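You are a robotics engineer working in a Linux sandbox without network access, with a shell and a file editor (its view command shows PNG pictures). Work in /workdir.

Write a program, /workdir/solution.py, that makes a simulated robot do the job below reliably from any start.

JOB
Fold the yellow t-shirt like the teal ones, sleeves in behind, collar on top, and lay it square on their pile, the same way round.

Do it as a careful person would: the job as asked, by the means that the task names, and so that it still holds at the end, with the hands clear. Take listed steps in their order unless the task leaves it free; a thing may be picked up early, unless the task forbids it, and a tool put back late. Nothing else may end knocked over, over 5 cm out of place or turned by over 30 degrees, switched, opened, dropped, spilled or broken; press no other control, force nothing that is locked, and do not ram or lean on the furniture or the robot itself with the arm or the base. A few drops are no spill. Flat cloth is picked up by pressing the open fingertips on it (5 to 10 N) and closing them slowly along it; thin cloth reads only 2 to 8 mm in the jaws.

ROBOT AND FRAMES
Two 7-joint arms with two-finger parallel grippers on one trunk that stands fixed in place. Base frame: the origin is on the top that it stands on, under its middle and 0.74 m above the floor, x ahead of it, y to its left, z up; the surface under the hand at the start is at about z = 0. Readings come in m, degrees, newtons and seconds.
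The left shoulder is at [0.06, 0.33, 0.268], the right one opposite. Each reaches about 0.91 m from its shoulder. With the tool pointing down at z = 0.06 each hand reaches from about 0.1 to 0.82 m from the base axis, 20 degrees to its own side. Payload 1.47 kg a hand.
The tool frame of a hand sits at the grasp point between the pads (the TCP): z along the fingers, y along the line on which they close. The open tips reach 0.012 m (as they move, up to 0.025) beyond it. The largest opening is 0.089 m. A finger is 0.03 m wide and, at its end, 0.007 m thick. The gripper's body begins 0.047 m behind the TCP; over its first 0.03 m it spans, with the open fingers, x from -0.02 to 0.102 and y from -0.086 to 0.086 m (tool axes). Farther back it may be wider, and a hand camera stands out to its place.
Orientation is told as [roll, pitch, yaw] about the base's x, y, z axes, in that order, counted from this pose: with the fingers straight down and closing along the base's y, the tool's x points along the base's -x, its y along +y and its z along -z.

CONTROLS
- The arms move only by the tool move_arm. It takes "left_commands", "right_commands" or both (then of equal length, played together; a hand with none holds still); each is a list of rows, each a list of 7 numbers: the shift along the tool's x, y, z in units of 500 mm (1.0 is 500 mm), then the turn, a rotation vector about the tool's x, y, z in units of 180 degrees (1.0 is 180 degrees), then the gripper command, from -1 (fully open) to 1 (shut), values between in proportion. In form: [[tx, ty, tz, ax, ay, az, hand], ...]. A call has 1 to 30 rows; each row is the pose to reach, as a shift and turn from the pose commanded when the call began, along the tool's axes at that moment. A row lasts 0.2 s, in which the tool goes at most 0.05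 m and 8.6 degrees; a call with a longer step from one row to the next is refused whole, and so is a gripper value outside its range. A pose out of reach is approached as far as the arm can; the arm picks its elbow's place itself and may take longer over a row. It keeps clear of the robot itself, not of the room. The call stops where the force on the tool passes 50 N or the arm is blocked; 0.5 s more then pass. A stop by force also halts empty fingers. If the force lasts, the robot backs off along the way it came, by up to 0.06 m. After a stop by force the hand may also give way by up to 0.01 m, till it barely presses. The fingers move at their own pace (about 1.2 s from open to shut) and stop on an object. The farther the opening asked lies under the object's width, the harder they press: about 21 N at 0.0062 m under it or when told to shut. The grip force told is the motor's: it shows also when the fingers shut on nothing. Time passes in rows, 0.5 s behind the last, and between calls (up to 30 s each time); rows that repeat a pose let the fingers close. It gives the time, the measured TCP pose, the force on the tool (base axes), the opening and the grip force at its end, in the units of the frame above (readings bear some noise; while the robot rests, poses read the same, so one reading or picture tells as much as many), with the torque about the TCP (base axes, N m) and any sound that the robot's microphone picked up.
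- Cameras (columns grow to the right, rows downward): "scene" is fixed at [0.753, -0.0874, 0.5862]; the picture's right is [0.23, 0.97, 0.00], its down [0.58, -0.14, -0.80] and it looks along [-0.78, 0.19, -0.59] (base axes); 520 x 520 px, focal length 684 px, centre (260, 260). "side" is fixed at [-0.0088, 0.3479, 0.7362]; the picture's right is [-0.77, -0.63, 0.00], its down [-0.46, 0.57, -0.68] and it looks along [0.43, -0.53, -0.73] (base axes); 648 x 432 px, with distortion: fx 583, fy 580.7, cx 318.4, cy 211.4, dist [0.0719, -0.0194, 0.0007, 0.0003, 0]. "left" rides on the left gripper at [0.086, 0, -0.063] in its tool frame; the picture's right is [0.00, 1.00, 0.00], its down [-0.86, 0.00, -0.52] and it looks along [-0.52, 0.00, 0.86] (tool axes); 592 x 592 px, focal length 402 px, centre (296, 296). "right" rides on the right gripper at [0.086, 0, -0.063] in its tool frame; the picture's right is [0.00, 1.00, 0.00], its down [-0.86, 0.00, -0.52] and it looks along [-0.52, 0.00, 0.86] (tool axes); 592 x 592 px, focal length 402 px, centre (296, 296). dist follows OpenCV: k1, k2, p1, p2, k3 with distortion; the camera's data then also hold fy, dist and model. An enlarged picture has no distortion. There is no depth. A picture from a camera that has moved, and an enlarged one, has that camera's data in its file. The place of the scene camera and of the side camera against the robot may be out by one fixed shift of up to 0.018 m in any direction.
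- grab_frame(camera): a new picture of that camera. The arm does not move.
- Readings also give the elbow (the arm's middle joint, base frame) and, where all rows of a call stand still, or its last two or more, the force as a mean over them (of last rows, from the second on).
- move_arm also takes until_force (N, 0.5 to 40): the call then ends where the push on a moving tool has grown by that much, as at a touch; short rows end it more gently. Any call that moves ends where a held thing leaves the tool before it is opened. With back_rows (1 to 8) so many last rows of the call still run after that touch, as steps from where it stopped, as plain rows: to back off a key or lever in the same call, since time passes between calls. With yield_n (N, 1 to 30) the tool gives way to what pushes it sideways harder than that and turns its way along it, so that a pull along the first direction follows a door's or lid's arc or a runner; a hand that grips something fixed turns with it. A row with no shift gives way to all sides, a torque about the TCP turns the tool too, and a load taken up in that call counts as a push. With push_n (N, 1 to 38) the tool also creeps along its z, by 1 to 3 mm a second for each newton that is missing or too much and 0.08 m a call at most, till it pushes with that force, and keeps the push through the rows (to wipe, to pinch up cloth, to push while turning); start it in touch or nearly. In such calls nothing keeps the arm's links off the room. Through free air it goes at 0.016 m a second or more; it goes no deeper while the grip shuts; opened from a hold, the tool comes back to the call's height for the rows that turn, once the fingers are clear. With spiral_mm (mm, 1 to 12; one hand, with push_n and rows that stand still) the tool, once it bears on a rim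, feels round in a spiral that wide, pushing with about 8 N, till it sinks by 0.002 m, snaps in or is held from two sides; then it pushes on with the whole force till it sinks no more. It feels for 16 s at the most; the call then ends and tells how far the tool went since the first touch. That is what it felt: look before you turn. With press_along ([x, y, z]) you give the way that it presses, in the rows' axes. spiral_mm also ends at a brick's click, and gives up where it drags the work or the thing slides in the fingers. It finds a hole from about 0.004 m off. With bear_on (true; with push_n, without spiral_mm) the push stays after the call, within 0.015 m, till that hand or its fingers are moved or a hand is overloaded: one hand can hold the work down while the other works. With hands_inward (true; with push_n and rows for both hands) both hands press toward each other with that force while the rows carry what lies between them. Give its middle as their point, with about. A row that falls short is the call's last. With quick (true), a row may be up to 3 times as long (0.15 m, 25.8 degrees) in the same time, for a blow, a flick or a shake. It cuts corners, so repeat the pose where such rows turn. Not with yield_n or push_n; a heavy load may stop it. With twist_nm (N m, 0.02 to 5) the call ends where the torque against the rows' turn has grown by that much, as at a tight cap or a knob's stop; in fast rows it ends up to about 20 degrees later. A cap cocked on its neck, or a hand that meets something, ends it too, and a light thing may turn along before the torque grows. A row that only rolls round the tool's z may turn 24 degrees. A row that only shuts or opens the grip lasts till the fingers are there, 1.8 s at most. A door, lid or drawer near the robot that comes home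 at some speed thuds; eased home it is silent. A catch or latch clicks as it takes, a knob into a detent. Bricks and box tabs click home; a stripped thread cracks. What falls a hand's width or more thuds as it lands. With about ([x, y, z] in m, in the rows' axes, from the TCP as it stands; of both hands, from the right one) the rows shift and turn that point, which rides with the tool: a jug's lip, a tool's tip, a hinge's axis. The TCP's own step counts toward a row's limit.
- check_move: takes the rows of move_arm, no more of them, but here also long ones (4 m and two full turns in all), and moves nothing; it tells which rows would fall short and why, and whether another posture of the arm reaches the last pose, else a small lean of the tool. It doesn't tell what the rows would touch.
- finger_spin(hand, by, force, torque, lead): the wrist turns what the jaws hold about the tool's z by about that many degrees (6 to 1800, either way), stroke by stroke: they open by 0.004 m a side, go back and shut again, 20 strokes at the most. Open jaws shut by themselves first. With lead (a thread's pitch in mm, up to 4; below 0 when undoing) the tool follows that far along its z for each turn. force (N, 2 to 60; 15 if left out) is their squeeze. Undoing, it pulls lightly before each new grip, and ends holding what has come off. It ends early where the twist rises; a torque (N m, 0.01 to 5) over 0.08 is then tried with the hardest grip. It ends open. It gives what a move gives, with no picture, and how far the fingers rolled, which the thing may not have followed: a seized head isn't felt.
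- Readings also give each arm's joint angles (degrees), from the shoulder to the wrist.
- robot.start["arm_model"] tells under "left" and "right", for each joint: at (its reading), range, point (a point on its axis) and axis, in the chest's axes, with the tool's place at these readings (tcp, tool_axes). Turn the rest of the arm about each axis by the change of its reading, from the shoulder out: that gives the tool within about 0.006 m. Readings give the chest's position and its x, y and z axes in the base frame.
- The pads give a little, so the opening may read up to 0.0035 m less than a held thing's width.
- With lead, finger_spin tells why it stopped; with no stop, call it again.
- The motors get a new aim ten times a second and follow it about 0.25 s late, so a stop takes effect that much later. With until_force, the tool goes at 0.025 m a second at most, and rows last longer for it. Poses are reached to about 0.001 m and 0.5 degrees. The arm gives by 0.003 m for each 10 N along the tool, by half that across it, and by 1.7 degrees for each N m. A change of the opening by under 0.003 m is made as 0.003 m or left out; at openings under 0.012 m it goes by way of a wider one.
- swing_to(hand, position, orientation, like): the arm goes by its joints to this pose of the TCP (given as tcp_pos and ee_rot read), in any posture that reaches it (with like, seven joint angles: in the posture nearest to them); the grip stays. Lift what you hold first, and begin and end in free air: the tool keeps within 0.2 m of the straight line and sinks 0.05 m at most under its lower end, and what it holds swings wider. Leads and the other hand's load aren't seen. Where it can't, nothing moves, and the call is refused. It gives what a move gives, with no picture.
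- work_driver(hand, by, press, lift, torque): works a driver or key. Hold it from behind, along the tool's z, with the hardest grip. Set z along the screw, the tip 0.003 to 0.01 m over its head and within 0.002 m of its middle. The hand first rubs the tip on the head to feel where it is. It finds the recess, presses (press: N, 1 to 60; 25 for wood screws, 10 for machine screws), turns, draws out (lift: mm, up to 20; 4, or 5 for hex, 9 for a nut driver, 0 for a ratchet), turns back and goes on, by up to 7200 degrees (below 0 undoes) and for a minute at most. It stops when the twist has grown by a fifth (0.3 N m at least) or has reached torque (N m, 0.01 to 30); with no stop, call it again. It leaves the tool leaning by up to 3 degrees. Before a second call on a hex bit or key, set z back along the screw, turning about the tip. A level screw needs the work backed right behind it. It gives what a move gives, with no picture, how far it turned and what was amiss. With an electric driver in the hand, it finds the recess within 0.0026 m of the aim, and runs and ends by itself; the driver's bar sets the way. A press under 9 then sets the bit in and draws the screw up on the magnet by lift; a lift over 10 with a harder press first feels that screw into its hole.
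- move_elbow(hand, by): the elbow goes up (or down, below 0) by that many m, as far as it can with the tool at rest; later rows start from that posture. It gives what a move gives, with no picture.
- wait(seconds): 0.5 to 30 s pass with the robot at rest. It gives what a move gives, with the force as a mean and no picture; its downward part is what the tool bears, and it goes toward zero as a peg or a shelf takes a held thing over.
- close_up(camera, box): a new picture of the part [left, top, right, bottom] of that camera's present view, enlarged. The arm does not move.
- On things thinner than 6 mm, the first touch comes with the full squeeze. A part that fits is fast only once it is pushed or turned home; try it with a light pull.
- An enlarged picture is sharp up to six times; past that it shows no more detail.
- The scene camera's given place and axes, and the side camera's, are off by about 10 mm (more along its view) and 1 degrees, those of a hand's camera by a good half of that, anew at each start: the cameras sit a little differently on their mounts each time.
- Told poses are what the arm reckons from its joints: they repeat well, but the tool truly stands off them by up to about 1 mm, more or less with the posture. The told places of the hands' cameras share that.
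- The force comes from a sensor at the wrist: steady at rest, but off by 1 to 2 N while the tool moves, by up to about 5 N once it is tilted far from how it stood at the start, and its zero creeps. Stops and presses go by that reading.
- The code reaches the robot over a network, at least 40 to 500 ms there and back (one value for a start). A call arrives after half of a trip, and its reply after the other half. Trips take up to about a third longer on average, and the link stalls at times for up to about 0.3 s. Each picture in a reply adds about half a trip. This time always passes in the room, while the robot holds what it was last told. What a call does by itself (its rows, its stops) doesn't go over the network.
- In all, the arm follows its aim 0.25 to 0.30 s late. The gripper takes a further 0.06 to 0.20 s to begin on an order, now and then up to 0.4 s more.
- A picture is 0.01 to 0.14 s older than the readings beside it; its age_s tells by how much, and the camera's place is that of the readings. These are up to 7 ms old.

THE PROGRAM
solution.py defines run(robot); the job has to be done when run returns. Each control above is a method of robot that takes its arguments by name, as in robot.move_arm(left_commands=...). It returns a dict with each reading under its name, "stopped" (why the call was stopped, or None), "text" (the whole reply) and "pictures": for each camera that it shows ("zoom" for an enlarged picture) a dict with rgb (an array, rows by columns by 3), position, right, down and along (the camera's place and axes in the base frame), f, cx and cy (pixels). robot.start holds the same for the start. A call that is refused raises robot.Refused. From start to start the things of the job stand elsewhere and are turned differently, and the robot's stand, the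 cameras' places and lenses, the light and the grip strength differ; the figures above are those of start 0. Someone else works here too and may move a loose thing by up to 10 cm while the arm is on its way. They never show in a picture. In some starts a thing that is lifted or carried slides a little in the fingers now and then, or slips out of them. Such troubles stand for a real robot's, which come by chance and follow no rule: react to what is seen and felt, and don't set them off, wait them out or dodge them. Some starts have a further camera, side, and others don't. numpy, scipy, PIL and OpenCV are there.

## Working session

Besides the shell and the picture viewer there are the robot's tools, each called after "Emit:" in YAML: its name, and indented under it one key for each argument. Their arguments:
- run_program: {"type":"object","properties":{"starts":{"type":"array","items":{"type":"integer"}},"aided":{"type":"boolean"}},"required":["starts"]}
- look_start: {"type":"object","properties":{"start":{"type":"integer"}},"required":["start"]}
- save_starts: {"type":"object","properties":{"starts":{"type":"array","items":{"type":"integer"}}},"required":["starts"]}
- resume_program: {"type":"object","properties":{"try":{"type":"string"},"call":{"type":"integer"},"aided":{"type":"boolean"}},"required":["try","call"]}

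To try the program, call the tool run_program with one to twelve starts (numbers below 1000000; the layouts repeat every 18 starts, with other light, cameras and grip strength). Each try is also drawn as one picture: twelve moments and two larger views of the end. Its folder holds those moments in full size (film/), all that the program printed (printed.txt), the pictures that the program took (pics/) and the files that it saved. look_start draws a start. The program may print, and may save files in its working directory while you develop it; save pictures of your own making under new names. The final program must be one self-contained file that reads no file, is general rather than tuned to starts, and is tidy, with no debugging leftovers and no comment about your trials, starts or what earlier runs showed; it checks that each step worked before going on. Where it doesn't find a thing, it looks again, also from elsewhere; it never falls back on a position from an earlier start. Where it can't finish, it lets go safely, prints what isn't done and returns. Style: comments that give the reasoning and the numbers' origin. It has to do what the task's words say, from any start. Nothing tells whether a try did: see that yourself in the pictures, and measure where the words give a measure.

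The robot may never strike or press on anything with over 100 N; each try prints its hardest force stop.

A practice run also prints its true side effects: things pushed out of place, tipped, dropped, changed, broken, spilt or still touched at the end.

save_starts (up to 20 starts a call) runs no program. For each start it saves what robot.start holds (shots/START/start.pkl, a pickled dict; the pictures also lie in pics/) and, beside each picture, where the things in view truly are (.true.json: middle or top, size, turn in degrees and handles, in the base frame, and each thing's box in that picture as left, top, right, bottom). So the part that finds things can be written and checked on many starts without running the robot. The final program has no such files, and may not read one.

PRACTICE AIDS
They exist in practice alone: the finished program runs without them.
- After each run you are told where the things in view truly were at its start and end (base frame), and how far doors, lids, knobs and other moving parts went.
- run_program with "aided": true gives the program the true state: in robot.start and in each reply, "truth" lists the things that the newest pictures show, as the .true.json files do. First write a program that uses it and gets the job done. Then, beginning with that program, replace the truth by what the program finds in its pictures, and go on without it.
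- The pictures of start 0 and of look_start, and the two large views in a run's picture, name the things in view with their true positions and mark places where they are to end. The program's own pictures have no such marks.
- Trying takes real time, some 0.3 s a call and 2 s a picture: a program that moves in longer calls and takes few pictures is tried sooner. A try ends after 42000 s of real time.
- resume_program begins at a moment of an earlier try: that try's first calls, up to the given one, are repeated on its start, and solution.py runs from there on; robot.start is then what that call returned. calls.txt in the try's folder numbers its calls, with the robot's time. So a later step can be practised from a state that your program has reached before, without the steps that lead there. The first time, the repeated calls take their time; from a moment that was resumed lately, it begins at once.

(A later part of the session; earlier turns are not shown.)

View /workdir/view/a.png

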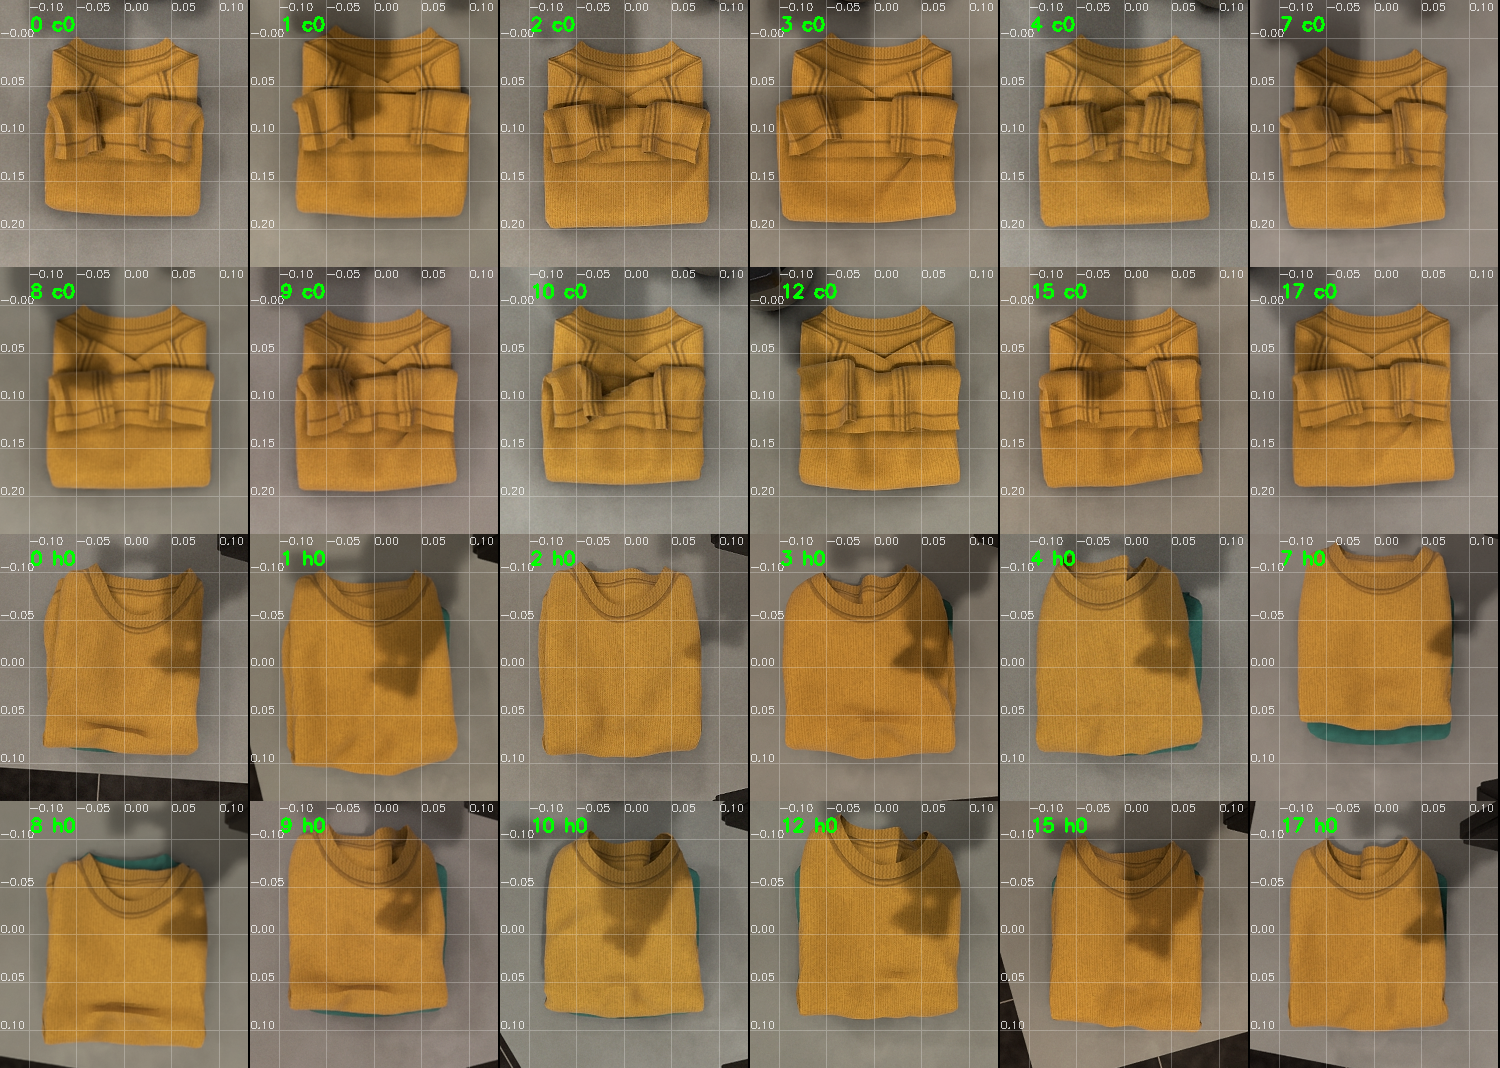

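```bash
cd /workdir; wc -l sol.py dev/*.py; sed -n 1,330p sol.py
```

```text
   893 sol.py
    29 dev/e1.py
    25 dev/e2.py
   112 dev/e3.py
    95 dev/fake.py
   100 dev/lib.py
    68 dev/lib2.py
   525 dev/sol_006.py
    85 dev/tail.py
    23 dev/vis.py
    35 dev/x5.py
    50 dev/x6.py
  2040 total
"""Folds the spread yellow t-shirt and lays it on the pile of teal ones.

The shirt lies on its front, collar toward the robot. Both hands fold each side with its sleeve
onto the back, and then the hem up over the sleeves. The right hand lifts this packet by the last
fold, turns it half round and lays it down on its other face, so that the collar comes on top.
All places and sizes are measured with the right hand's camera, and measured anew after each step.

Lengths are in metres, angles in degrees, forces in newtons.
"""
from collections import namedtuple
from contextlib import suppress

import cv2
import numpy as np
from scipy.optimize import least_squares
from scipy.spatial import cKDTree
from scipy.spatial.transform import Rotation

# The robot's given figures.
HANDS = {"left": 1, "right": -1}            # the side of y on which each arm stands
SHOULDER = np.array([0.06, -0.33])          # the right one, seen from above
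FINGERS_DOWN = np.diag([-1.0, 1.0, -1.0])   # the tool's axes at roll = pitch = yaw = 0
WIDE = 0.089                                # the largest opening
CAMERA = np.array([0.086, 0.0, -0.063])     # a hand's camera in its tool's frame
CAMERA_TILT = 31.0                          # of its view against the fingers: asin(0.52)

UP = np.array([0.0, 0.0, 1.0])
AJAR = 0.03         # an opening that frees the cloth without spreading it
TRIES = 3           # for each step
TOLERANCE = 0.025   # the job's limit on the folded size and on the edges

# The heights over their support at which outlines are seen: half the cloth's thickness there.
FLAT, STRIP, PACKET = 0.003, 0.005, 0.012
# The inner fingertip is set this far in from the packet's fold: enough to gather all its layers.
PACKET_BITE = 0.035
# Views from these places together cover the table within the arms' reach.
LOOKOUTS = [(0.35, -0.15), (0.35, 0.1), (0.3, -0.55), (0.48, -0.35)]

Pose = namedtuple("Pose", "tip axes opening")           # tip: the point between the fingertips
Seen = namedtuple("Seen", "picture points clear")       # clear: which points are the cloth's own edge


class Trouble(Exception):
    """A step did not work."""


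class Slipped(Trouble):
    """The cloth has left the fingers."""


# ---------------------------------------------------------------- geometry

def attitude(yaw, pitch=0.0, roll=0.0):
    """The tool's axes for angles as the robot tells them."""
    return Rotation.from_euler("xyz", [roll, pitch, yaw], degrees=True).as_matrix() @ FINGERS_DOWN


def turn(axis, degrees):
    return Rotation.from_rotvec(np.radians(degrees) * axis).as_matrix()


def wrapped(angle, highest=180.0):
    """The same direction, as an angle in the full turn that ends at highest."""
    return highest - (highest - angle) % 360


def heading(yaw):
    """The yaw within the right wrist's range, which runs from about 40 down to -320."""
    return wrapped(yaw, 40.0)


def tip_reach(opening):
    """How far the tips stand out beyond the TCP: they swing on an arc, from 0.012 open to 0.025 shut."""
    return np.interp(opening, [0.02, 0.035, 0.05, 0.07, WIDE], [0.025, 0.0243, 0.0228, 0.0185, 0.012])


class Frame:
    """Axes of a shirt on the table: u away from the collar, v to the left of u."""

    def __init__(self, origin, yaw):
        self.origin, self.yaw = np.asarray(origin, float)[:2], wrapped(yaw)
        c, s = np.cos(np.radians(yaw)), np.sin(np.radians(yaw))
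        self.u, self.v = np.array([c, s, 0.0]), np.array([-s, c, 0.0])
        self.axes = np.array([[c, s], [-s, c]])

    def local(self, points):
        return (points - self.origin) @ self.axes.T

    def world(self, points):
        return points @ self.axes + self.origin

    def at(self, u, v, z=0.0):
        return np.array([*self.world(np.array([u, v])), z])

    def moved(self, u, v, yaw=0.0):
        return Frame(self.at(u, v), self.yaw + yaw)


def crossings(outline, axis, value):
    """The lowest and highest place at which the closed outline crosses the line axis = value."""
    a, b = outline, np.roll(outline, -1, axis=0)
    hit = (a[:, axis] <= value) != (b[:, axis] <= value)
    if not hit.any():
        raise Trouble("the cloth has not the shape that it should have")
    a, b = a[hit], b[hit]
    across = a[:, 1 - axis] + (value - a[:, axis]) / (b - a)[:, axis] * (b - a)[:, 1 - axis]
    return np.array([across.min(), across.max()])


def edges(outline, axis, low, high):
    """Fifteen places along the axis, and the outline's two edges at each."""
    places = np.linspace(low, high, 15)
    return places, np.array([crossings(outline, axis, place) for place in places])


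def centred(frame, points, low, high):
    """The frame, shifted and turned onto the outline's middle line between u = low and high."""
    for _ in range(2):
        places, sides = edges(frame.local(points), 0, low, high)
        slope, offset = np.polyfit(places, sides.mean(axis=1), 1)
        frame = frame.moved(0.0, offset, np.degrees(np.arctan(slope)))
    return frame


def hollows(outline):
    """The deepest point of each hollow of the outline, the deepest hollow first."""
    hull = np.sort(cv2.convexHull(np.round(outline * 1e4).astype(np.int32), returnPoints=False)[:, 0])
    found = []
    for i, j in zip(hull, [*hull[1:], hull[0] + len(outline)]):
        arc = outline[np.arange(i, j + 1) % len(outline)]
        chord = arc[-1] - arc[0]
        depths = np.abs((arc - arc[0]) @ [chord[1], -chord[0]]) / max(np.linalg.norm(chord), 1e-9)
        found.append((depths.max(), arc[depths.argmax()]))
    return [point for _, point in sorted(found, key=lambda hollow: -hollow[0])]


def depth(points, outline):
    """How far inside the closed outline each point lies; below zero outside."""
    polygon = outline[::3].astype(np.float32)
    return np.array([cv2.pointPolygonTest(polygon, (float(x), float(y)), True) for x, y in points])


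def gaps(points, outline):
    """Signed distances from the outline that vary smoothly close to it, as a fit needs them."""
    along = np.roll(outline, -3, axis=0) - np.roll(outline, 3, axis=0)
    normal = along[:, ::-1] * [1, -1] / np.maximum(np.linalg.norm(along, axis=1, keepdims=True), 1e-9)
    distance, i = cKDTree(outline).query(points)
    signed = np.sum((points - outline[i]) * normal[i], axis=1)
    return np.where(distance < 0.003, signed, np.sign(signed) * distance)


def roughness(misfits):
    """The mean gap, with no stray piece of edge counting for more than 2 cm."""
    return np.minimum(np.abs(misfits), 0.02).mean()


def refit(frame, misfit):
    """The frame in which the gaps misfit(frame) are least: close to the given one or, where that
    fits badly, anywhere that a thing moved by 10 cm may have come to."""
    def settle(start):
        def placed(x):
            return start.moved(x[0], x[1], 300 * x[2])  # 300 degrees a metre: a lever of 0.19 m
        x = np.zeros(3)
        for scale in (0.02, 0.003):
            x = least_squares(lambda x: misfit(placed(x)), x, loss="cauchy", f_scale=scale,
                              x_scale=0.01, max_nfev=25).x
        return placed(x)

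    def cost(candidate):
        return roughness(misfit(candidate))

    best = settle(frame)
    if cost(best) > 0.003:
        shifts = np.linspace(-0.12, 0.12, 9)
        guesses = [frame.moved(u, v, yaw) for u in shifts for v in shifts for yaw in range(-30, 31, 10)]
        best = min([best, *map(settle, sorted(guesses, key=cost)[:5])], key=cost)
    return best


class FlatShirt:
    """The pose and measures of the spread shirt; the frame's origin is the middle of the neckline."""

    def __init__(self, points):
        # The two deepest hollows are the armpits, which lie nearer to the neck than to the hem.
        a, b = hollows(points)[:2]
        frame = Frame((a + b) / 2, np.degrees(np.arctan2(b[0] - a[0], a[1] - b[1])))
        neck, hem = crossings(frame.local(points), 1, 0.0)
        if -neck > hem:
            frame, hem = frame.moved(0.0, 0.0, 180), -neck
        frame = centred(frame, points, 0.04, hem - 0.03)
        neck, hem = crossings(frame.local(points), 1, 0.0)
        self.frame = frame.moved(neck, 0.0)
        self.length = hem - neck
        shape = self.frame.local(points)
        self.collar = -shape[:, 0].min()    # how far the collar's ends stand out beyond the neckline
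        self.lopsided = np.percentile(np.abs(gaps(shape * [1, -1], shape)), 95)


class Folded:
    """The pose and size of a folded shirt; the frame's origin is its middle."""

    def __init__(self, points, yaw=None):
        """yaw: roughly how it is turned, where that is known."""
        middle, size, angle = cv2.minAreaRect(points.astype(np.float32))
        reach = 0.35 * min(size)    # the edges are straight this far from the middle

        def fitness(frame):
            if yaw is not None:
                return -abs(wrapped(frame.yaw - yaw))
            # The collar is at the end that the neckline hollows out, and rather on the long axis.
            shape = frame.local(points)
            end = edges(shape, 1, -reach, reach)[1][:, 0]
            neckline = end[6:9].mean() - (end[:4].min() + end[-4:].min()) / 2
            return neckline + 0.1 * (np.ptp(shape[:, 0]) - np.ptp(shape[:, 1]))

        frame = max((Frame(middle, angle + 90 * k) for k in range(4)), key=fitness)
        frame = centred(frame, points, -reach, reach)
        along = frame.local(points)[:, 0]
        self.frame = frame.moved((along.min() + along.max()) / 2, 0.0)
        self.shape = self.frame.local(points)
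        self.length, self.width = np.ptp(self.shape, axis=0)
        self.filled = cv2.contourArea(self.shape.astype(np.float32)) / (self.length * self.width)

    def outline(self):
        return self.frame.world(self.shape)

    def resembles(self, other, tolerance):
        """Whether it has the other's size and is square; round corners and the neckline cost a tenth."""
        return max(abs(self.length - other.length), abs(self.width - other.width)) < tolerance and self.filled > 0.78

    def offset(self, other):
        """How far the worst of its four edges lies from that of the other."""
        if abs(wrapped(self.frame.yaw - other.frame.yaw)) > 45:
            return np.inf
        shape = other.frame.local(self.outline())
        return np.abs([shape.min(axis=0) - other.shape.min(axis=0), shape.max(axis=0) - other.shape.max(axis=0)]).max()


# ---------------------------------------------------------------- moving

class Arms:
    """Moves the hands through poses of their fingertips."""

    def __init__(self, robot):
        self.robot, self.state = robot, robot.start
        self.asked = {hand: WIDE for hand in HANDS}

    def opening(self, hand):
        return self.state[hand + "_opening"]

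    def yaw(self, hand):
        return self.state[hand + "_ee_rot"][2]

    def tool(self, hand):
        roll, pitch, yaw = self.state[hand + "_ee_rot"]
        return np.array(self.state[hand + "_tcp_pos"]), attitude(yaw, pitch, roll)

    def pose(self, hand):
        tcp, axes = self.tool(hand)
        return Pose(tcp + axes[:, 2] * tip_reach(self.asked[hand]), axes, self.asked[hand])

    def rows(self, hand, poses):
        """The rows of move_arm that lead through the poses."""
        tcp, axes = self.tool(hand)
        # Rows count from the commanded pose, and a pressing arm has given way by 0.3 mm a newton.
        push = -axes[:, 2] @ self.state[hand + "_ft_force"]
        if push > 3:
            tcp = tcp + axes[:, 2] * push * 0.0003
        rows = []
        for tip, goal, opening in poses:
            shift = axes.T @ (tip - goal[:, 2] * tip_reach(opening) - tcp)
            spin = Rotation.from_matrix(axes.T @ goal).as_rotvec()
            rows.append([*(shift / 0.5).tolist(), *(spin / np.pi).tolist(), float(1 - 2 * opening / WIDE)])
        return rows

    def play(self, poses, **options):
        """Go through the poses (hand -> list), one row for each, and check that the hands got there."""
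        count = len(next(iter(poses.values())))
        for first in range(0, count, 30):
            part = {hand: sequence[first:first + 30] for hand, sequence in poses.items()}
            commands = {hand + "_commands": self.rows(hand, part[hand]) for hand in part}
            self.state = self.robot.move_arm(**commands, **options)
            self.asked.update({hand: part[hand][-1].opening for hand in part})
            stopped = self.state["stopped"]
            if stopped and "until_force" in options:
                return
            if stopped and "left the tool" in stopped:
                raise Slipped("the cloth slipped out of the fingers")
            if stopped:
                raise Trouble(f"an arm was stopped ({stopped})")
            for hand in part:
                # A press creeps along the tool by itself, so that its end isn't known beforehand.
                if "push_n" not in options and np.linalg.norm(self.pose(hand).tip - part[hand][-1].tip) > 0.02:
                    raise Trouble(f"the {hand} hand could not reach its place")

    def lines(self, ways, step):
        """Poses along straight lines through the waypoints (hand -> list), the hands in step."""
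        now = {hand: self.pose(hand) for hand in ways}
        poses = {hand: [] for hand in ways}
        for leg in zip(*ways.values()):
            goals = dict(zip(ways, leg))
            spins = {hand: Rotation.from_matrix(now[hand].axes.T @ goals[hand].axes).as_rotvec() for hand in ways}
            count = 1
            for hand in ways:
                a, b, angle = now[hand], goals[hand], np.linalg.norm(spins[hand])
                # The limits hold for the TCP, which lies up to 0.025 m behind the tips.
                travel = np.linalg.norm(b.tip - a.tip) + 0.025 * angle
                travel += abs(tip_reach(b.opening) - tip_reach(a.opening))
                count = max(count, int(np.ceil(travel / step)), int(np.ceil(np.degrees(angle) / 8.3)))
            for hand in ways:
                a, b = now[hand], goals[hand]
                poses[hand] += [Pose(a.tip + f * (b.tip - a.tip),
                                     a.axes @ Rotation.from_rotvec(f * spins[hand]).as_matrix(),
                                     a.opening + f * (b.opening - a.opening))
                                for f in np.arange(1, count + 1) / count]
            now = goals
        return poses

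    def move(self, step=0.047, **ways):
        """Go through the waypoints in rows a little under the limits of 0.05 m and 8.6 degrees."""
        self.play(self.lines(ways, step))

    def swing(self, hand, pose):
        """Go by the joints, into the posture with the elbow straight over the line from shoulder to wrist.

        That posture leaves the most room for the straight moves that follow."""
        tcp = pose.tip - pose.axes[:, 2] * tip_reach(self.asked[hand])
        roll, pitch, yaw = Rotation.from_matrix(pose.axes @ FINGERS_DOWN).as_euler("xyz", degrees=True).tolist()
        side = HANDS[hand]
        wrist = tcp - pose.axes[:, 2] * 0.2
```

```bash
cd /workdir; sed -n 330,720p sol.py
```

```text
        wrist = tcp - pose.axes[:, 2] * 0.2
        inward = float(np.degrees(np.arctan2(-side * wrist[1] - SHOULDER[1], wrist[0] - SHOULDER[0])))
        like = [inward, -15, 0, 120, 0, 75, inward - heading(-side * yaw) - 180]
        self.state = self.robot.swing_to(hand=hand, position=tcp.tolist(), orientation=[roll, pitch, yaw], like=like)
        if self.state["stopped"]:
            raise Trouble(f"an arm was stopped ({self.state['stopped']})")

    def touch(self, hand, lowest, force):
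        """Lower the hand until it bears on something with that force; gives the fingertips' height."""
        pose = self.pose(hand)
        self.play(self.lines({hand: [pose._replace(tip=np.array([*pose.tip[:2], lowest]))]}, 0.005), until_force=force)
        return self.pose(hand).tip[2]

    def pinch(self, bites, force, least):
        """Gather cloth between the fingers; tells whether every hand holds at least that thickness.

        bites: hand -> (pose of the open fingertips on the cloth, direction toward the cloth's edge).
        The inner finger stays where it presses while the outer one sweeps the edge toward it, so
        that the rest of the shirt isn't dragged along."""
        self.move(0.015, **{hand: [pose._replace(tip=pose.tip + UP * 0.002)] for hand, (pose, _) in bites.items()})
        poses = {}
        for hand, (pose, out) in bites.items():
            tcp, axes = self.tool(hand)
            # Three rows build up the press, six close slowly, and two wait for the lagging fingers.
            openings = [pose.opening] * 3 + [*np.linspace(pose.opening, 0, 7)[1:], 0.0, 0.0]
            poses[hand] = [Pose(tcp - out * (pose.opening - max(o, 0.004)) / 2 + axes[:, 2] * tip_reach(o), axes, o)
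                           for o in openings]
        with suppress(Slipped):
            self.play(poses, push_n=force)
            return all(self.opening(hand) > least for hand in bites)
        return False

    def arch(self, ends, count):
        """Carry the cloth over to the ends (hand -> pose); after a slip go back instead, and tell False.

        The way is a fifth flatter than the half circle on which the flap would swing, so that it
        stays slack and doesn't pull at the part that lies still."""
        poses = {}
        for hand, end in ends.items():
            tip, axes, _ = self.pose(hand)
            spin = Rotation.from_matrix(axes.T @ end.axes).as_rotvec()
            rise = 0.8 * np.linalg.norm((end.tip - tip)[:2]) / 2
            poses[hand] = [Pose(tip + (end.tip - tip) * (1 - np.cos(np.pi * f)) / 2 + UP * rise * np.sin(np.pi * f),
                                axes @ Rotation.from_rotvec(f * spin).as_matrix(), 0.0)
                           for f in np.arange(1, count + 1) / count]
        try:
            self.play(poses)
            return True
        except Slipped:
            away = sum(np.linalg.norm([pose.tip - self.pose(hand).tip for pose in poses[hand]], axis=1) for hand in ends)
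            with suppress(Slipped):
                self.move(**{hand: poses[hand][np.argmin(away)::-1] for hand in ends})
            return False

    def let_go(self, strokes, rise=0.08):
        """Open, stroke along the vector (hand -> vector) to wipe the cloth off the fingers, and rise."""
        ways = {}
        for hand, stroke in strokes.items():
            tip, axes, _ = self.pose(hand)
            places = [tip + stroke * f for f in (0, 0, 0, 1 / 3, 2 / 3, 1)] + [tip + stroke + UP * rise]
            ways[hand] = [Pose(place, axes, AJAR) for place in places]
        self.move(0.035, **ways)

    def withdraw(self):
        """Set down whatever is held, and lift both hands well over the table and the pile."""
        for hand in HANDS:
            with suppress(Trouble, self.robot.Refused):
                if self.asked[hand] == 0 and self.pose(hand).tip[2] > 0.03:
                    self.touch(hand, 0.03, 3)
        for hand in HANDS:
            with suppress(Trouble, self.robot.Refused):
                self.let_go({hand: np.zeros(3)}, max(0.2 - self.pose(hand).tip[2], 0.0))


# ---------------------------------------------------------------- seeing

class Eye:
    """The right hand's camera."""

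    def __init__(self, arms):
        self.arms = arms
        self.error = np.zeros(6)    # its shift and turn on the mount, in its own axes

    def picture(self):
        picture = self.arms.robot.grab_frame(camera="right")["pictures"]["right"]
        return dict(picture, opening=self.arms.opening("right"))

    @staticmethod
    def pose_over(place, height, yaw, pitch):
        """The pose that brings the camera over the place; at a pitch of CAMERA_TILT it looks straight
        down, and with less the place shows higher in the picture, away from the fingers."""
        axes = attitude(yaw, pitch)
        tcp = np.array([place[0], place[1], height]) - axes @ CAMERA
        # The hand keeps its distance from the trunk, and the arm reaches no farther left this high up.
        tcp[:2] = max(tcp[0], 0.17), min(tcp[1], 0.11)
        return Pose(tcp + axes[:, 2] * tip_reach(WIDE), axes, WIDE)

    def to_table(self, picture, pixels, z, error=None):
        """Where the pixels' rays meet the level z."""
        error = self.error if error is None else error
        axes = np.array([picture["right"], picture["down"], picture["along"]]).T
        place = picture["position"] + axes @ error[:3]
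        rays = np.column_stack([(pixels + 0.5 - [picture["cx"], picture["cy"]]) / picture["f"], np.ones(len(pixels))])
        rays = rays @ (axes @ Rotation.from_rotvec(error[3:]).as_matrix()).T
        return (place + rays * (z - place[2]) / np.minimum(rays[:, 2:], -0.05))[:, :2]

    @staticmethod
    def hidden(picture):
        """The pixels at the picture's rim and on the fingers, where cloth may go on unseen."""
        s, c = np.sin(np.radians(CAMERA_TILT)), np.cos(np.radians(CAMERA_TILT))
        axes = np.array([[0, 1, 0], [-c, 0, -s], [-s, 0, c]])
        half, end = picture["opening"] / 2, tip_reach(picture["opening"]) + 0.005
        mask = np.zeros(picture["rgb"].shape[:2], np.uint8)
        # Each finger (0.03 m wide, 0.007 m thick at its end), with 0.007 m round it for the mount's play.
        for side in (1, -1):
            box = np.array([[x, side * (half + y), z] for x in (-0.022, 0.022)
                            for y, z in ((-0.007, end), (0.014, end), (-0.007, -0.05), (0.04, -0.05))])
            seen = (box - CAMERA) @ axes.T
            pixels = seen[:, :2] / seen[:, 2:] * picture["f"] + [picture["cx"], picture["cy"]]
            cv2.fillConvexPoly(mask, cv2.convexHull(pixels.astype(np.int32)), 1)
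        # Within that, the black fingers are what is far darker than the table and the cloth.
        value = cv2.blur(picture["rgb"].max(axis=2), (3, 3))
        mask &= cv2.dilate((value < 0.4 * np.percentile(value, 75)).astype(np.uint8), np.ones((11, 11), np.uint8))
        mask[:3] = mask[-3:] = mask[:, :3] = mask[:, -3:] = 1
        return mask.astype(bool)

    @staticmethod
    def coloured(picture, colour):
        """The pixels of that colour, told by shares of the brightness, which shadow and exposure leave alone.

        The limits lie about midway between the cloth and a grey table under a colour cast."""
        r, g, b = cv2.GaussianBlur(picture["rgb"].astype(np.float32), (0, 0), 0.8).transpose(2, 0, 1)
        total = r + g + b + 20      # the 20 keeps the grain in black parts from counting
        if colour == "yellow":
            mask = ((r - b) / total > 0.24) & (g > 0.5 * r)
        else:
            mask = ((g - r) / total > 0.12) & (g > 0.9 * b)
        return cv2.morphologyEx(mask.astype(np.uint8), cv2.MORPH_OPEN, np.ones((3, 3), np.uint8))

    def rims(self, picture, colour, hidden):
        """The rims of that colour's patches on the table, largest first, each as (pixels, which are not hidden)."""
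        found = []
        for rim in cv2.findContours(self.coloured(picture, colour), cv2.RETR_EXTERNAL, cv2.CHAIN_APPROX_NONE)[0]:
            rim = rim[:, 0]
            points = self.to_table(picture, rim, 0.0)
            area, (x, y) = cv2.contourArea(points.astype(np.float32)), points.mean(axis=0)
            # Specks under 10 square cm, and things behind the robot or out of its reach, aren't shirts.
            if area > 0.001 and 0.05 < x < 0.75 and -0.75 < y < 0.45:
                smooth = sum(np.roll(rim, k, axis=0) for k in range(-2, 3)) / 5
                found.append((area, smooth, ~hidden[rim[:, 1], rim[:, 0]]))
        return [patch[1:] for patch in sorted(found, key=lambda patch: -patch[0])]

    def outline(self, picture, colour, z):
        """The largest patch of that colour, or None."""
        for pixels, clear in self.rims(picture, colour, self.hidden(picture)):
            return Seen(picture, self.to_table(picture, pixels, z), clear)
        return None

    def pile_edge(self, picture, z):
        """The points of the pile's edge that show beside the yellow shirt."""
        covered = cv2.dilate(self.coloured(picture, "yellow"), np.ones((15, 15), np.uint8)).astype(bool)
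        pieces = [pixels[clear] for pixels, clear in self.rims(picture, "teal", self.hidden(picture) | covered)]
        return self.to_table(picture, np.vstack([np.zeros((0, 2)), *pieces]), z)

    def mismatch(self, outline, level, thickness):
        """The share of the view round the fingers that contradicts this outline of the yellow shirt."""
        picture = self.picture()
        rows, columns = np.mgrid[0:picture["rgb"].shape[0]:8, 0:picture["rgb"].shape[1]:8].reshape(2, -1)
        foot, top = (self.to_table(picture, np.column_stack([columns, rows]), z) for z in (level, level + thickness))
        near = np.linalg.norm(foot - self.arms.pose("right").tip[:2], axis=1) < 0.11
        near &= ~self.hidden(picture)[rows, columns]
        yellow = self.coloured(picture, "yellow")[rows, columns][near] > 0
        # Only rays that pass 8 mm inside or outside the edge, over the cloth's whole height, can tell.
        depths = np.array([depth(foot[near], outline), depth(top[near], outline)])
        return np.mean(np.where(yellow, depths.max(axis=0) < -0.008, depths.min(axis=0) > 0.008))

    def calibrate(self, whole, others):
        """Find how the camera sits on its mount: so that all its views of the flat shirt agree.

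        whole shows the whole shirt. Gives the gap that four fifths of the others' edges stay under."""
        rim = self.rims(whole, "yellow", self.hidden(whole))[0][0]
        parts = [(picture, pixels[clear][::5]) for picture in others
                 for pixels, clear in self.rims(picture, "yellow", self.hidden(picture))[:1]]
        if len(parts) < 2:
            return np.inf
        spread = np.array([0.006] * 3 + [0.01] * 3)     # the mount's stated play, in metres and radians
        blur = 0.002                                    # of an edge: between one and two pixels

        def misfit(x):
            points = np.vstack([self.to_table(picture, pixels, FLAT, x * spread) for picture, pixels in parts])
            return np.concatenate([gaps(points, self.to_table(whole, rim, FLAT, x * spread)) / blur, x])

        x = np.zeros(6)
        for scale in (5.0, 1.0):
            x = least_squares(misfit, x, loss="soft_l1", f_scale=scale, max_nfev=15).x
        self.error = x * spread
        return np.percentile(np.abs(misfit(x)[:-6]), 80) * blur


# ---------------------------------------------------------------- the job

class Job:
    # Here the left hand is out of the views and high over anything on the table. At a yaw of 180
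    # the hands' cameras point away from the robot and from each other.
    ASIDE = Pose(np.array([0.38, 0.34, 0.2]), attitude(180), AJAR)

    def __init__(self, robot):
        self.arms = Arms(robot)
        self.eye = Eye(self.arms)
        self.pile = self.pile_top = self.pile_picture = None
        self.shirt = None                   # as it lay spread
        self.frame = self.points = None     # the shirt's axes and outline when last seen

    # ---- looking

    def go_over(self, place, height, yaw, pitch, via=None):
        """Bring the camera over the place, and the left hand out of the way."""
        ways = {"left": [self.ASIDE], "right": [self.eye.pose_over(place, height, yaw, pitch)]}
        self.arms.move(**{hand: ([via[hand]] if via else []) + way for hand, way in ways.items()})

    def find(self, colour, z):
        """The whole outline of the shirt of that colour: from where the hand is, or else from elsewhere."""
        lookouts = list(LOOKOUTS)
        for attempt in range(len(LOOKOUTS) + 2 * TRIES):
            seen = self.eye.outline(self.eye.picture(), colour, z)
            if seen and seen.clear.mean() > 0.99:
                return seen
            if seen:
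                # Its middle lies from what shows toward where it is cut off.
                place = 0.7 * seen.points.mean(axis=0) + 0.3 * seen.points[~seen.clear].mean(axis=0)
            elif lookouts:
                place = lookouts.pop(0)
            else:
                break
            # From high up, and turned by turns so that the fingers hide other parts.
            with suppress(self.arms.robot.Refused):
                self.arms.swing("right", self.eye.pose_over(place, 0.53, (-90, -180)[attempt % 2], 22))
        raise Trouble(f"the {colour} shirt could not be seen whole from anywhere")

    def track(self, unchanged, z):
        """Look at the shirt, and carry its axes along by the part of the outline that wasn't folded."""
        shape = self.frame.local(self.points)
        shape = shape[unchanged(*shape.T)][::4]
        for _ in range(TRIES):
            points = self.find("yellow", z).points
            frame = refit(self.frame, lambda frame: gaps(frame.world(shape), points))
            if roughness(gaps(frame.world(shape), points)) < 0.008:
                self.frame, self.points = frame, points
                return
            self.go_over(points.mean(axis=0), 0.5, -135, 20)
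        raise Trouble("the shirt has been pulled out of shape")

    def follow_pile(self, picture):
        """Take over the pile's new place if it was moved; tells whether it was seen where it was thought."""
        edge = self.eye.pile_edge(picture, self.pile_top - 0.01)[::3]
        if len(edge) < 40:      # under 10 cm of edge can't fix a place
            return False

        def misfit(frame):
            return gaps(frame.local(edge), self.pile.shape)

        if roughness(misfit(self.pile.frame)) < 0.005:
            return True
        frame = refit(self.pile.frame, misfit)
        if roughness(misfit(frame)) < 0.004:
            self.pile.frame = frame
        return False

    def still_there(self, outline, level, thickness):
        """Whether the cloth under the right hand lies as last seen; a shift of 1.5 cm spoils 4 % of the view."""
        return self.eye.mismatch(outline, level, thickness) < 0.04

    def find_pile(self):
        """Find the pile, feel how high it is, and take a close picture of it."""
        arms = self.arms
        arms.swing("left", self.ASIDE)
        arms.swing("right", self.eye.pose_over((0.36, -0.38), 0.48, -70, 22))
        for _ in range(TRIES):
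            middle = self.find("teal", 0.03).points.mean(axis=0)
            spot = middle + [0.03, 0.0]     # away from the raised collar
            arms.move(right=[Pose(np.array([*spot, z]), attitude(-70), AJAR) for z in (0.16, 0.1)])
            self.pile_top = arms.touch("right", 0.004, 2)
            self.go_over(middle, self.pile_top + 0.3, -60, 25)
            # The rounded rim of the top shirt is widest about 1 cm under its face.
            seen = self.find("teal", self.pile_top - 0.01)
            if self.pile_top > 0.01 and depth([spot], seen.points)[0] > 0.02:
                self.pile_picture = seen.picture
                return
        raise Trouble("the height of the pile could not be felt")

    def measure(self):
        """Calibrate the camera on the flat shirt, then measure the shirt and the pile."""
        eye = self.eye
        middle = np.array([0.3, 0.0])
        for _ in range(TRIES):
            # Turning the camera shows up its sideways errors; moving it shows up its height.
            pictures = []
            for y, height, yaw, pitch in ((-0.03, 0.38, -30, 25), (-0.16, 0.52, -90, 31), (0.06, 0.48, -90, 25)):
                self.go_over((middle[0] + 0.04, min(middle[1], 0.0) + y), height, yaw, pitch)
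                pictures.append(eye.picture())
            seen = eye.outline(pictures[-1], "yellow", FLAT)
            self.go_over((seen.points.mean(axis=0) if seen else middle) + [0.04, 0.0], 0.52, -180, 20)
            seen = self.find("yellow", FLAT)
            middle = seen.points.mean(axis=0)
            # Views that can't be brought to agree within 2 mm mean that the shirt was moved meanwhile.
            if eye.calibrate(seen.picture, pictures) > 0.002:
                eye.error = np.zeros(6)
                continue
            self.points = eye.outline(seen.picture, "yellow", FLAT).points
            self.shirt = FlatShirt(self.points)
            self.frame = self.shirt.frame
            if self.shirt.lopsided < 0.015:
                self.pile = Folded(eye.outline(self.pile_picture, "teal", self.pile_top - 0.01).points)
                return
        raise Trouble("the shirt does not show as lying spread and still")

    # ---- folding

    def turn_over(self, approach, bites, ends, strokes, attempt, count):
        """Pinch the cloth and carry it over to the ends. If it has moved or isn't held, leave it lying."""
        arms = self.arms
        hover = {hand: pose._replace(tip=pose.tip + UP * 0.03) for hand, (pose, _) in bites.items()}
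        arms.move(**{hand: [approach[hand], hover.get(hand, approach[hand])] for hand in HANDS})
        if not self.still_there(self.points, 0.0, 0.015):
            return
        # The press is the middle of the 5 to 10 N that cloth needs, later its upper end; cloth reads 2 mm or more.
        if arms.pinch(bites, 9 if attempt else 7, 0.0015) and arms.arch(ends, count):
            arms.let_go({hand: strokes[hand] for hand in bites})
        else:
            arms.let_go({hand: out * 0.02 + UP * 0.003 for hand, (_, out) in bites.items()})

    def fold_side(self, side):
        """Fold whatever lies beyond the crease on that side (1 is left) onto the back.

        The arm of that side takes the hem's corner and the other one the sleeve, so they never cross."""
        # A crease's roll, and hanging later, each take a few millimetres of the width.
        crease = self.pile.width / 2 + 0.0045
        for attempt in range(TRIES + 1):
            frame, length = self.frame, self.shirt.length
            outline = frame.local(self.points)
            axes, out = attitude(frame.yaw + 180), side * frame.v
            approach, bites, ends = {}, {}, {}
            for hand, own in HANDS.items():
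                at_hem = own == side
                part = outline[(outline[:, 0] > 0.55 * length) == at_hem]
                # A finger's half width and a little more in from the hem's corner, or down from the sleeve's.
                if at_hem:
                    u = part[np.argmax(side * part[:, 1] + 0.5 * part[:, 0]), 0] - 0.02
                else:
                    u = part[np.argmax(side * part[:, 1]), 0] + 0.017
                beyond = (side * crossings(outline, 0, u)).max() - crease
                # The inner finger stands 3 cm in on the cloth, the outer one just beside its edge.
                v = crease + beyond - min(0.03 if at_hem else 0.033, beyond / 2)
                near = frame.at(u, side * v, 0.11) if at_hem else frame.at(0.13, own * 0.08, 0.13)
                approach[hand] = Pose(near, axes, 0.043)
                if beyond > 0.018:
                    bites[hand] = (Pose(frame.at(u, side * v, FLAT) + out * 0.043 / 2, axes, 0.043), out)
                    # The end mirrors the bite about the crease, on top of the layers that lie there.
                    # A sleeve hangs longer from the fingers, so it is given 16 mm more slack.
                    slack = 0.0 if at_hem else 0.016
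                    z = 0.018 if side < 0 and not at_hem else 0.014
                    ends[hand] = Pose(frame.at(u, side * (2 * crease - v + slack), z), axes, 0.0)
            if not bites:
                return
            if attempt == TRIES:
                raise Trouble("the side stays sticking out")
            # Stroking on inward turns the pinched edge over and lays it flat.
            self.turn_over(approach, bites, ends, dict.fromkeys(HANDS, -out * 0.03 + UP * 0.003), attempt, 12)
            via = {hand: Pose(frame.at(length - 0.035 if own == side else 0.13, own * 0.14, 0.12), axes, AJAR)
                   for hand, own in HANDS.items()}
            self.go_over(frame.at(0.6 * length, 0.0), 0.47, frame.yaw - 180, 20, via)
            self.track(lambda u, v: side * v < 0.04, STRIP)

    def fold_hem(self):
        """Fold the lower half up over the sleeves, so that the packet is as long as the pile."""
        fold = self.pile.length - self.shirt.collar
        # The fingers stay upright, so the last 5.5 cm of cloth double back under them in a Z,
        # which falls open when the packet hangs. Twice that length is missing from the way.
        doubled = 0.055
        self.frame = centred(self.frame, self.points, 0.04, self.shirt.length - 0.04)
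        for attempt in range(TRIES + 1):
            frame = self.frame
            outline, upright = frame.local(self.points), attitude(frame.yaw + 180)
            approach, bites, ends = {}, {}, {}
            for hand, side in HANDS.items():
                out = side * frame.v
                u = crossings(outline, 1, side * 0.06)[1] - 0.02
                v = (side * crossings(outline, 0, u)).max() - 0.025
                # The grippers are wider than the strip, so they lean apart; at the end they also
                # lean away from the robot, as the elbows bend no further.
                axes = turn(frame.u, -side * 8) @ upright
```

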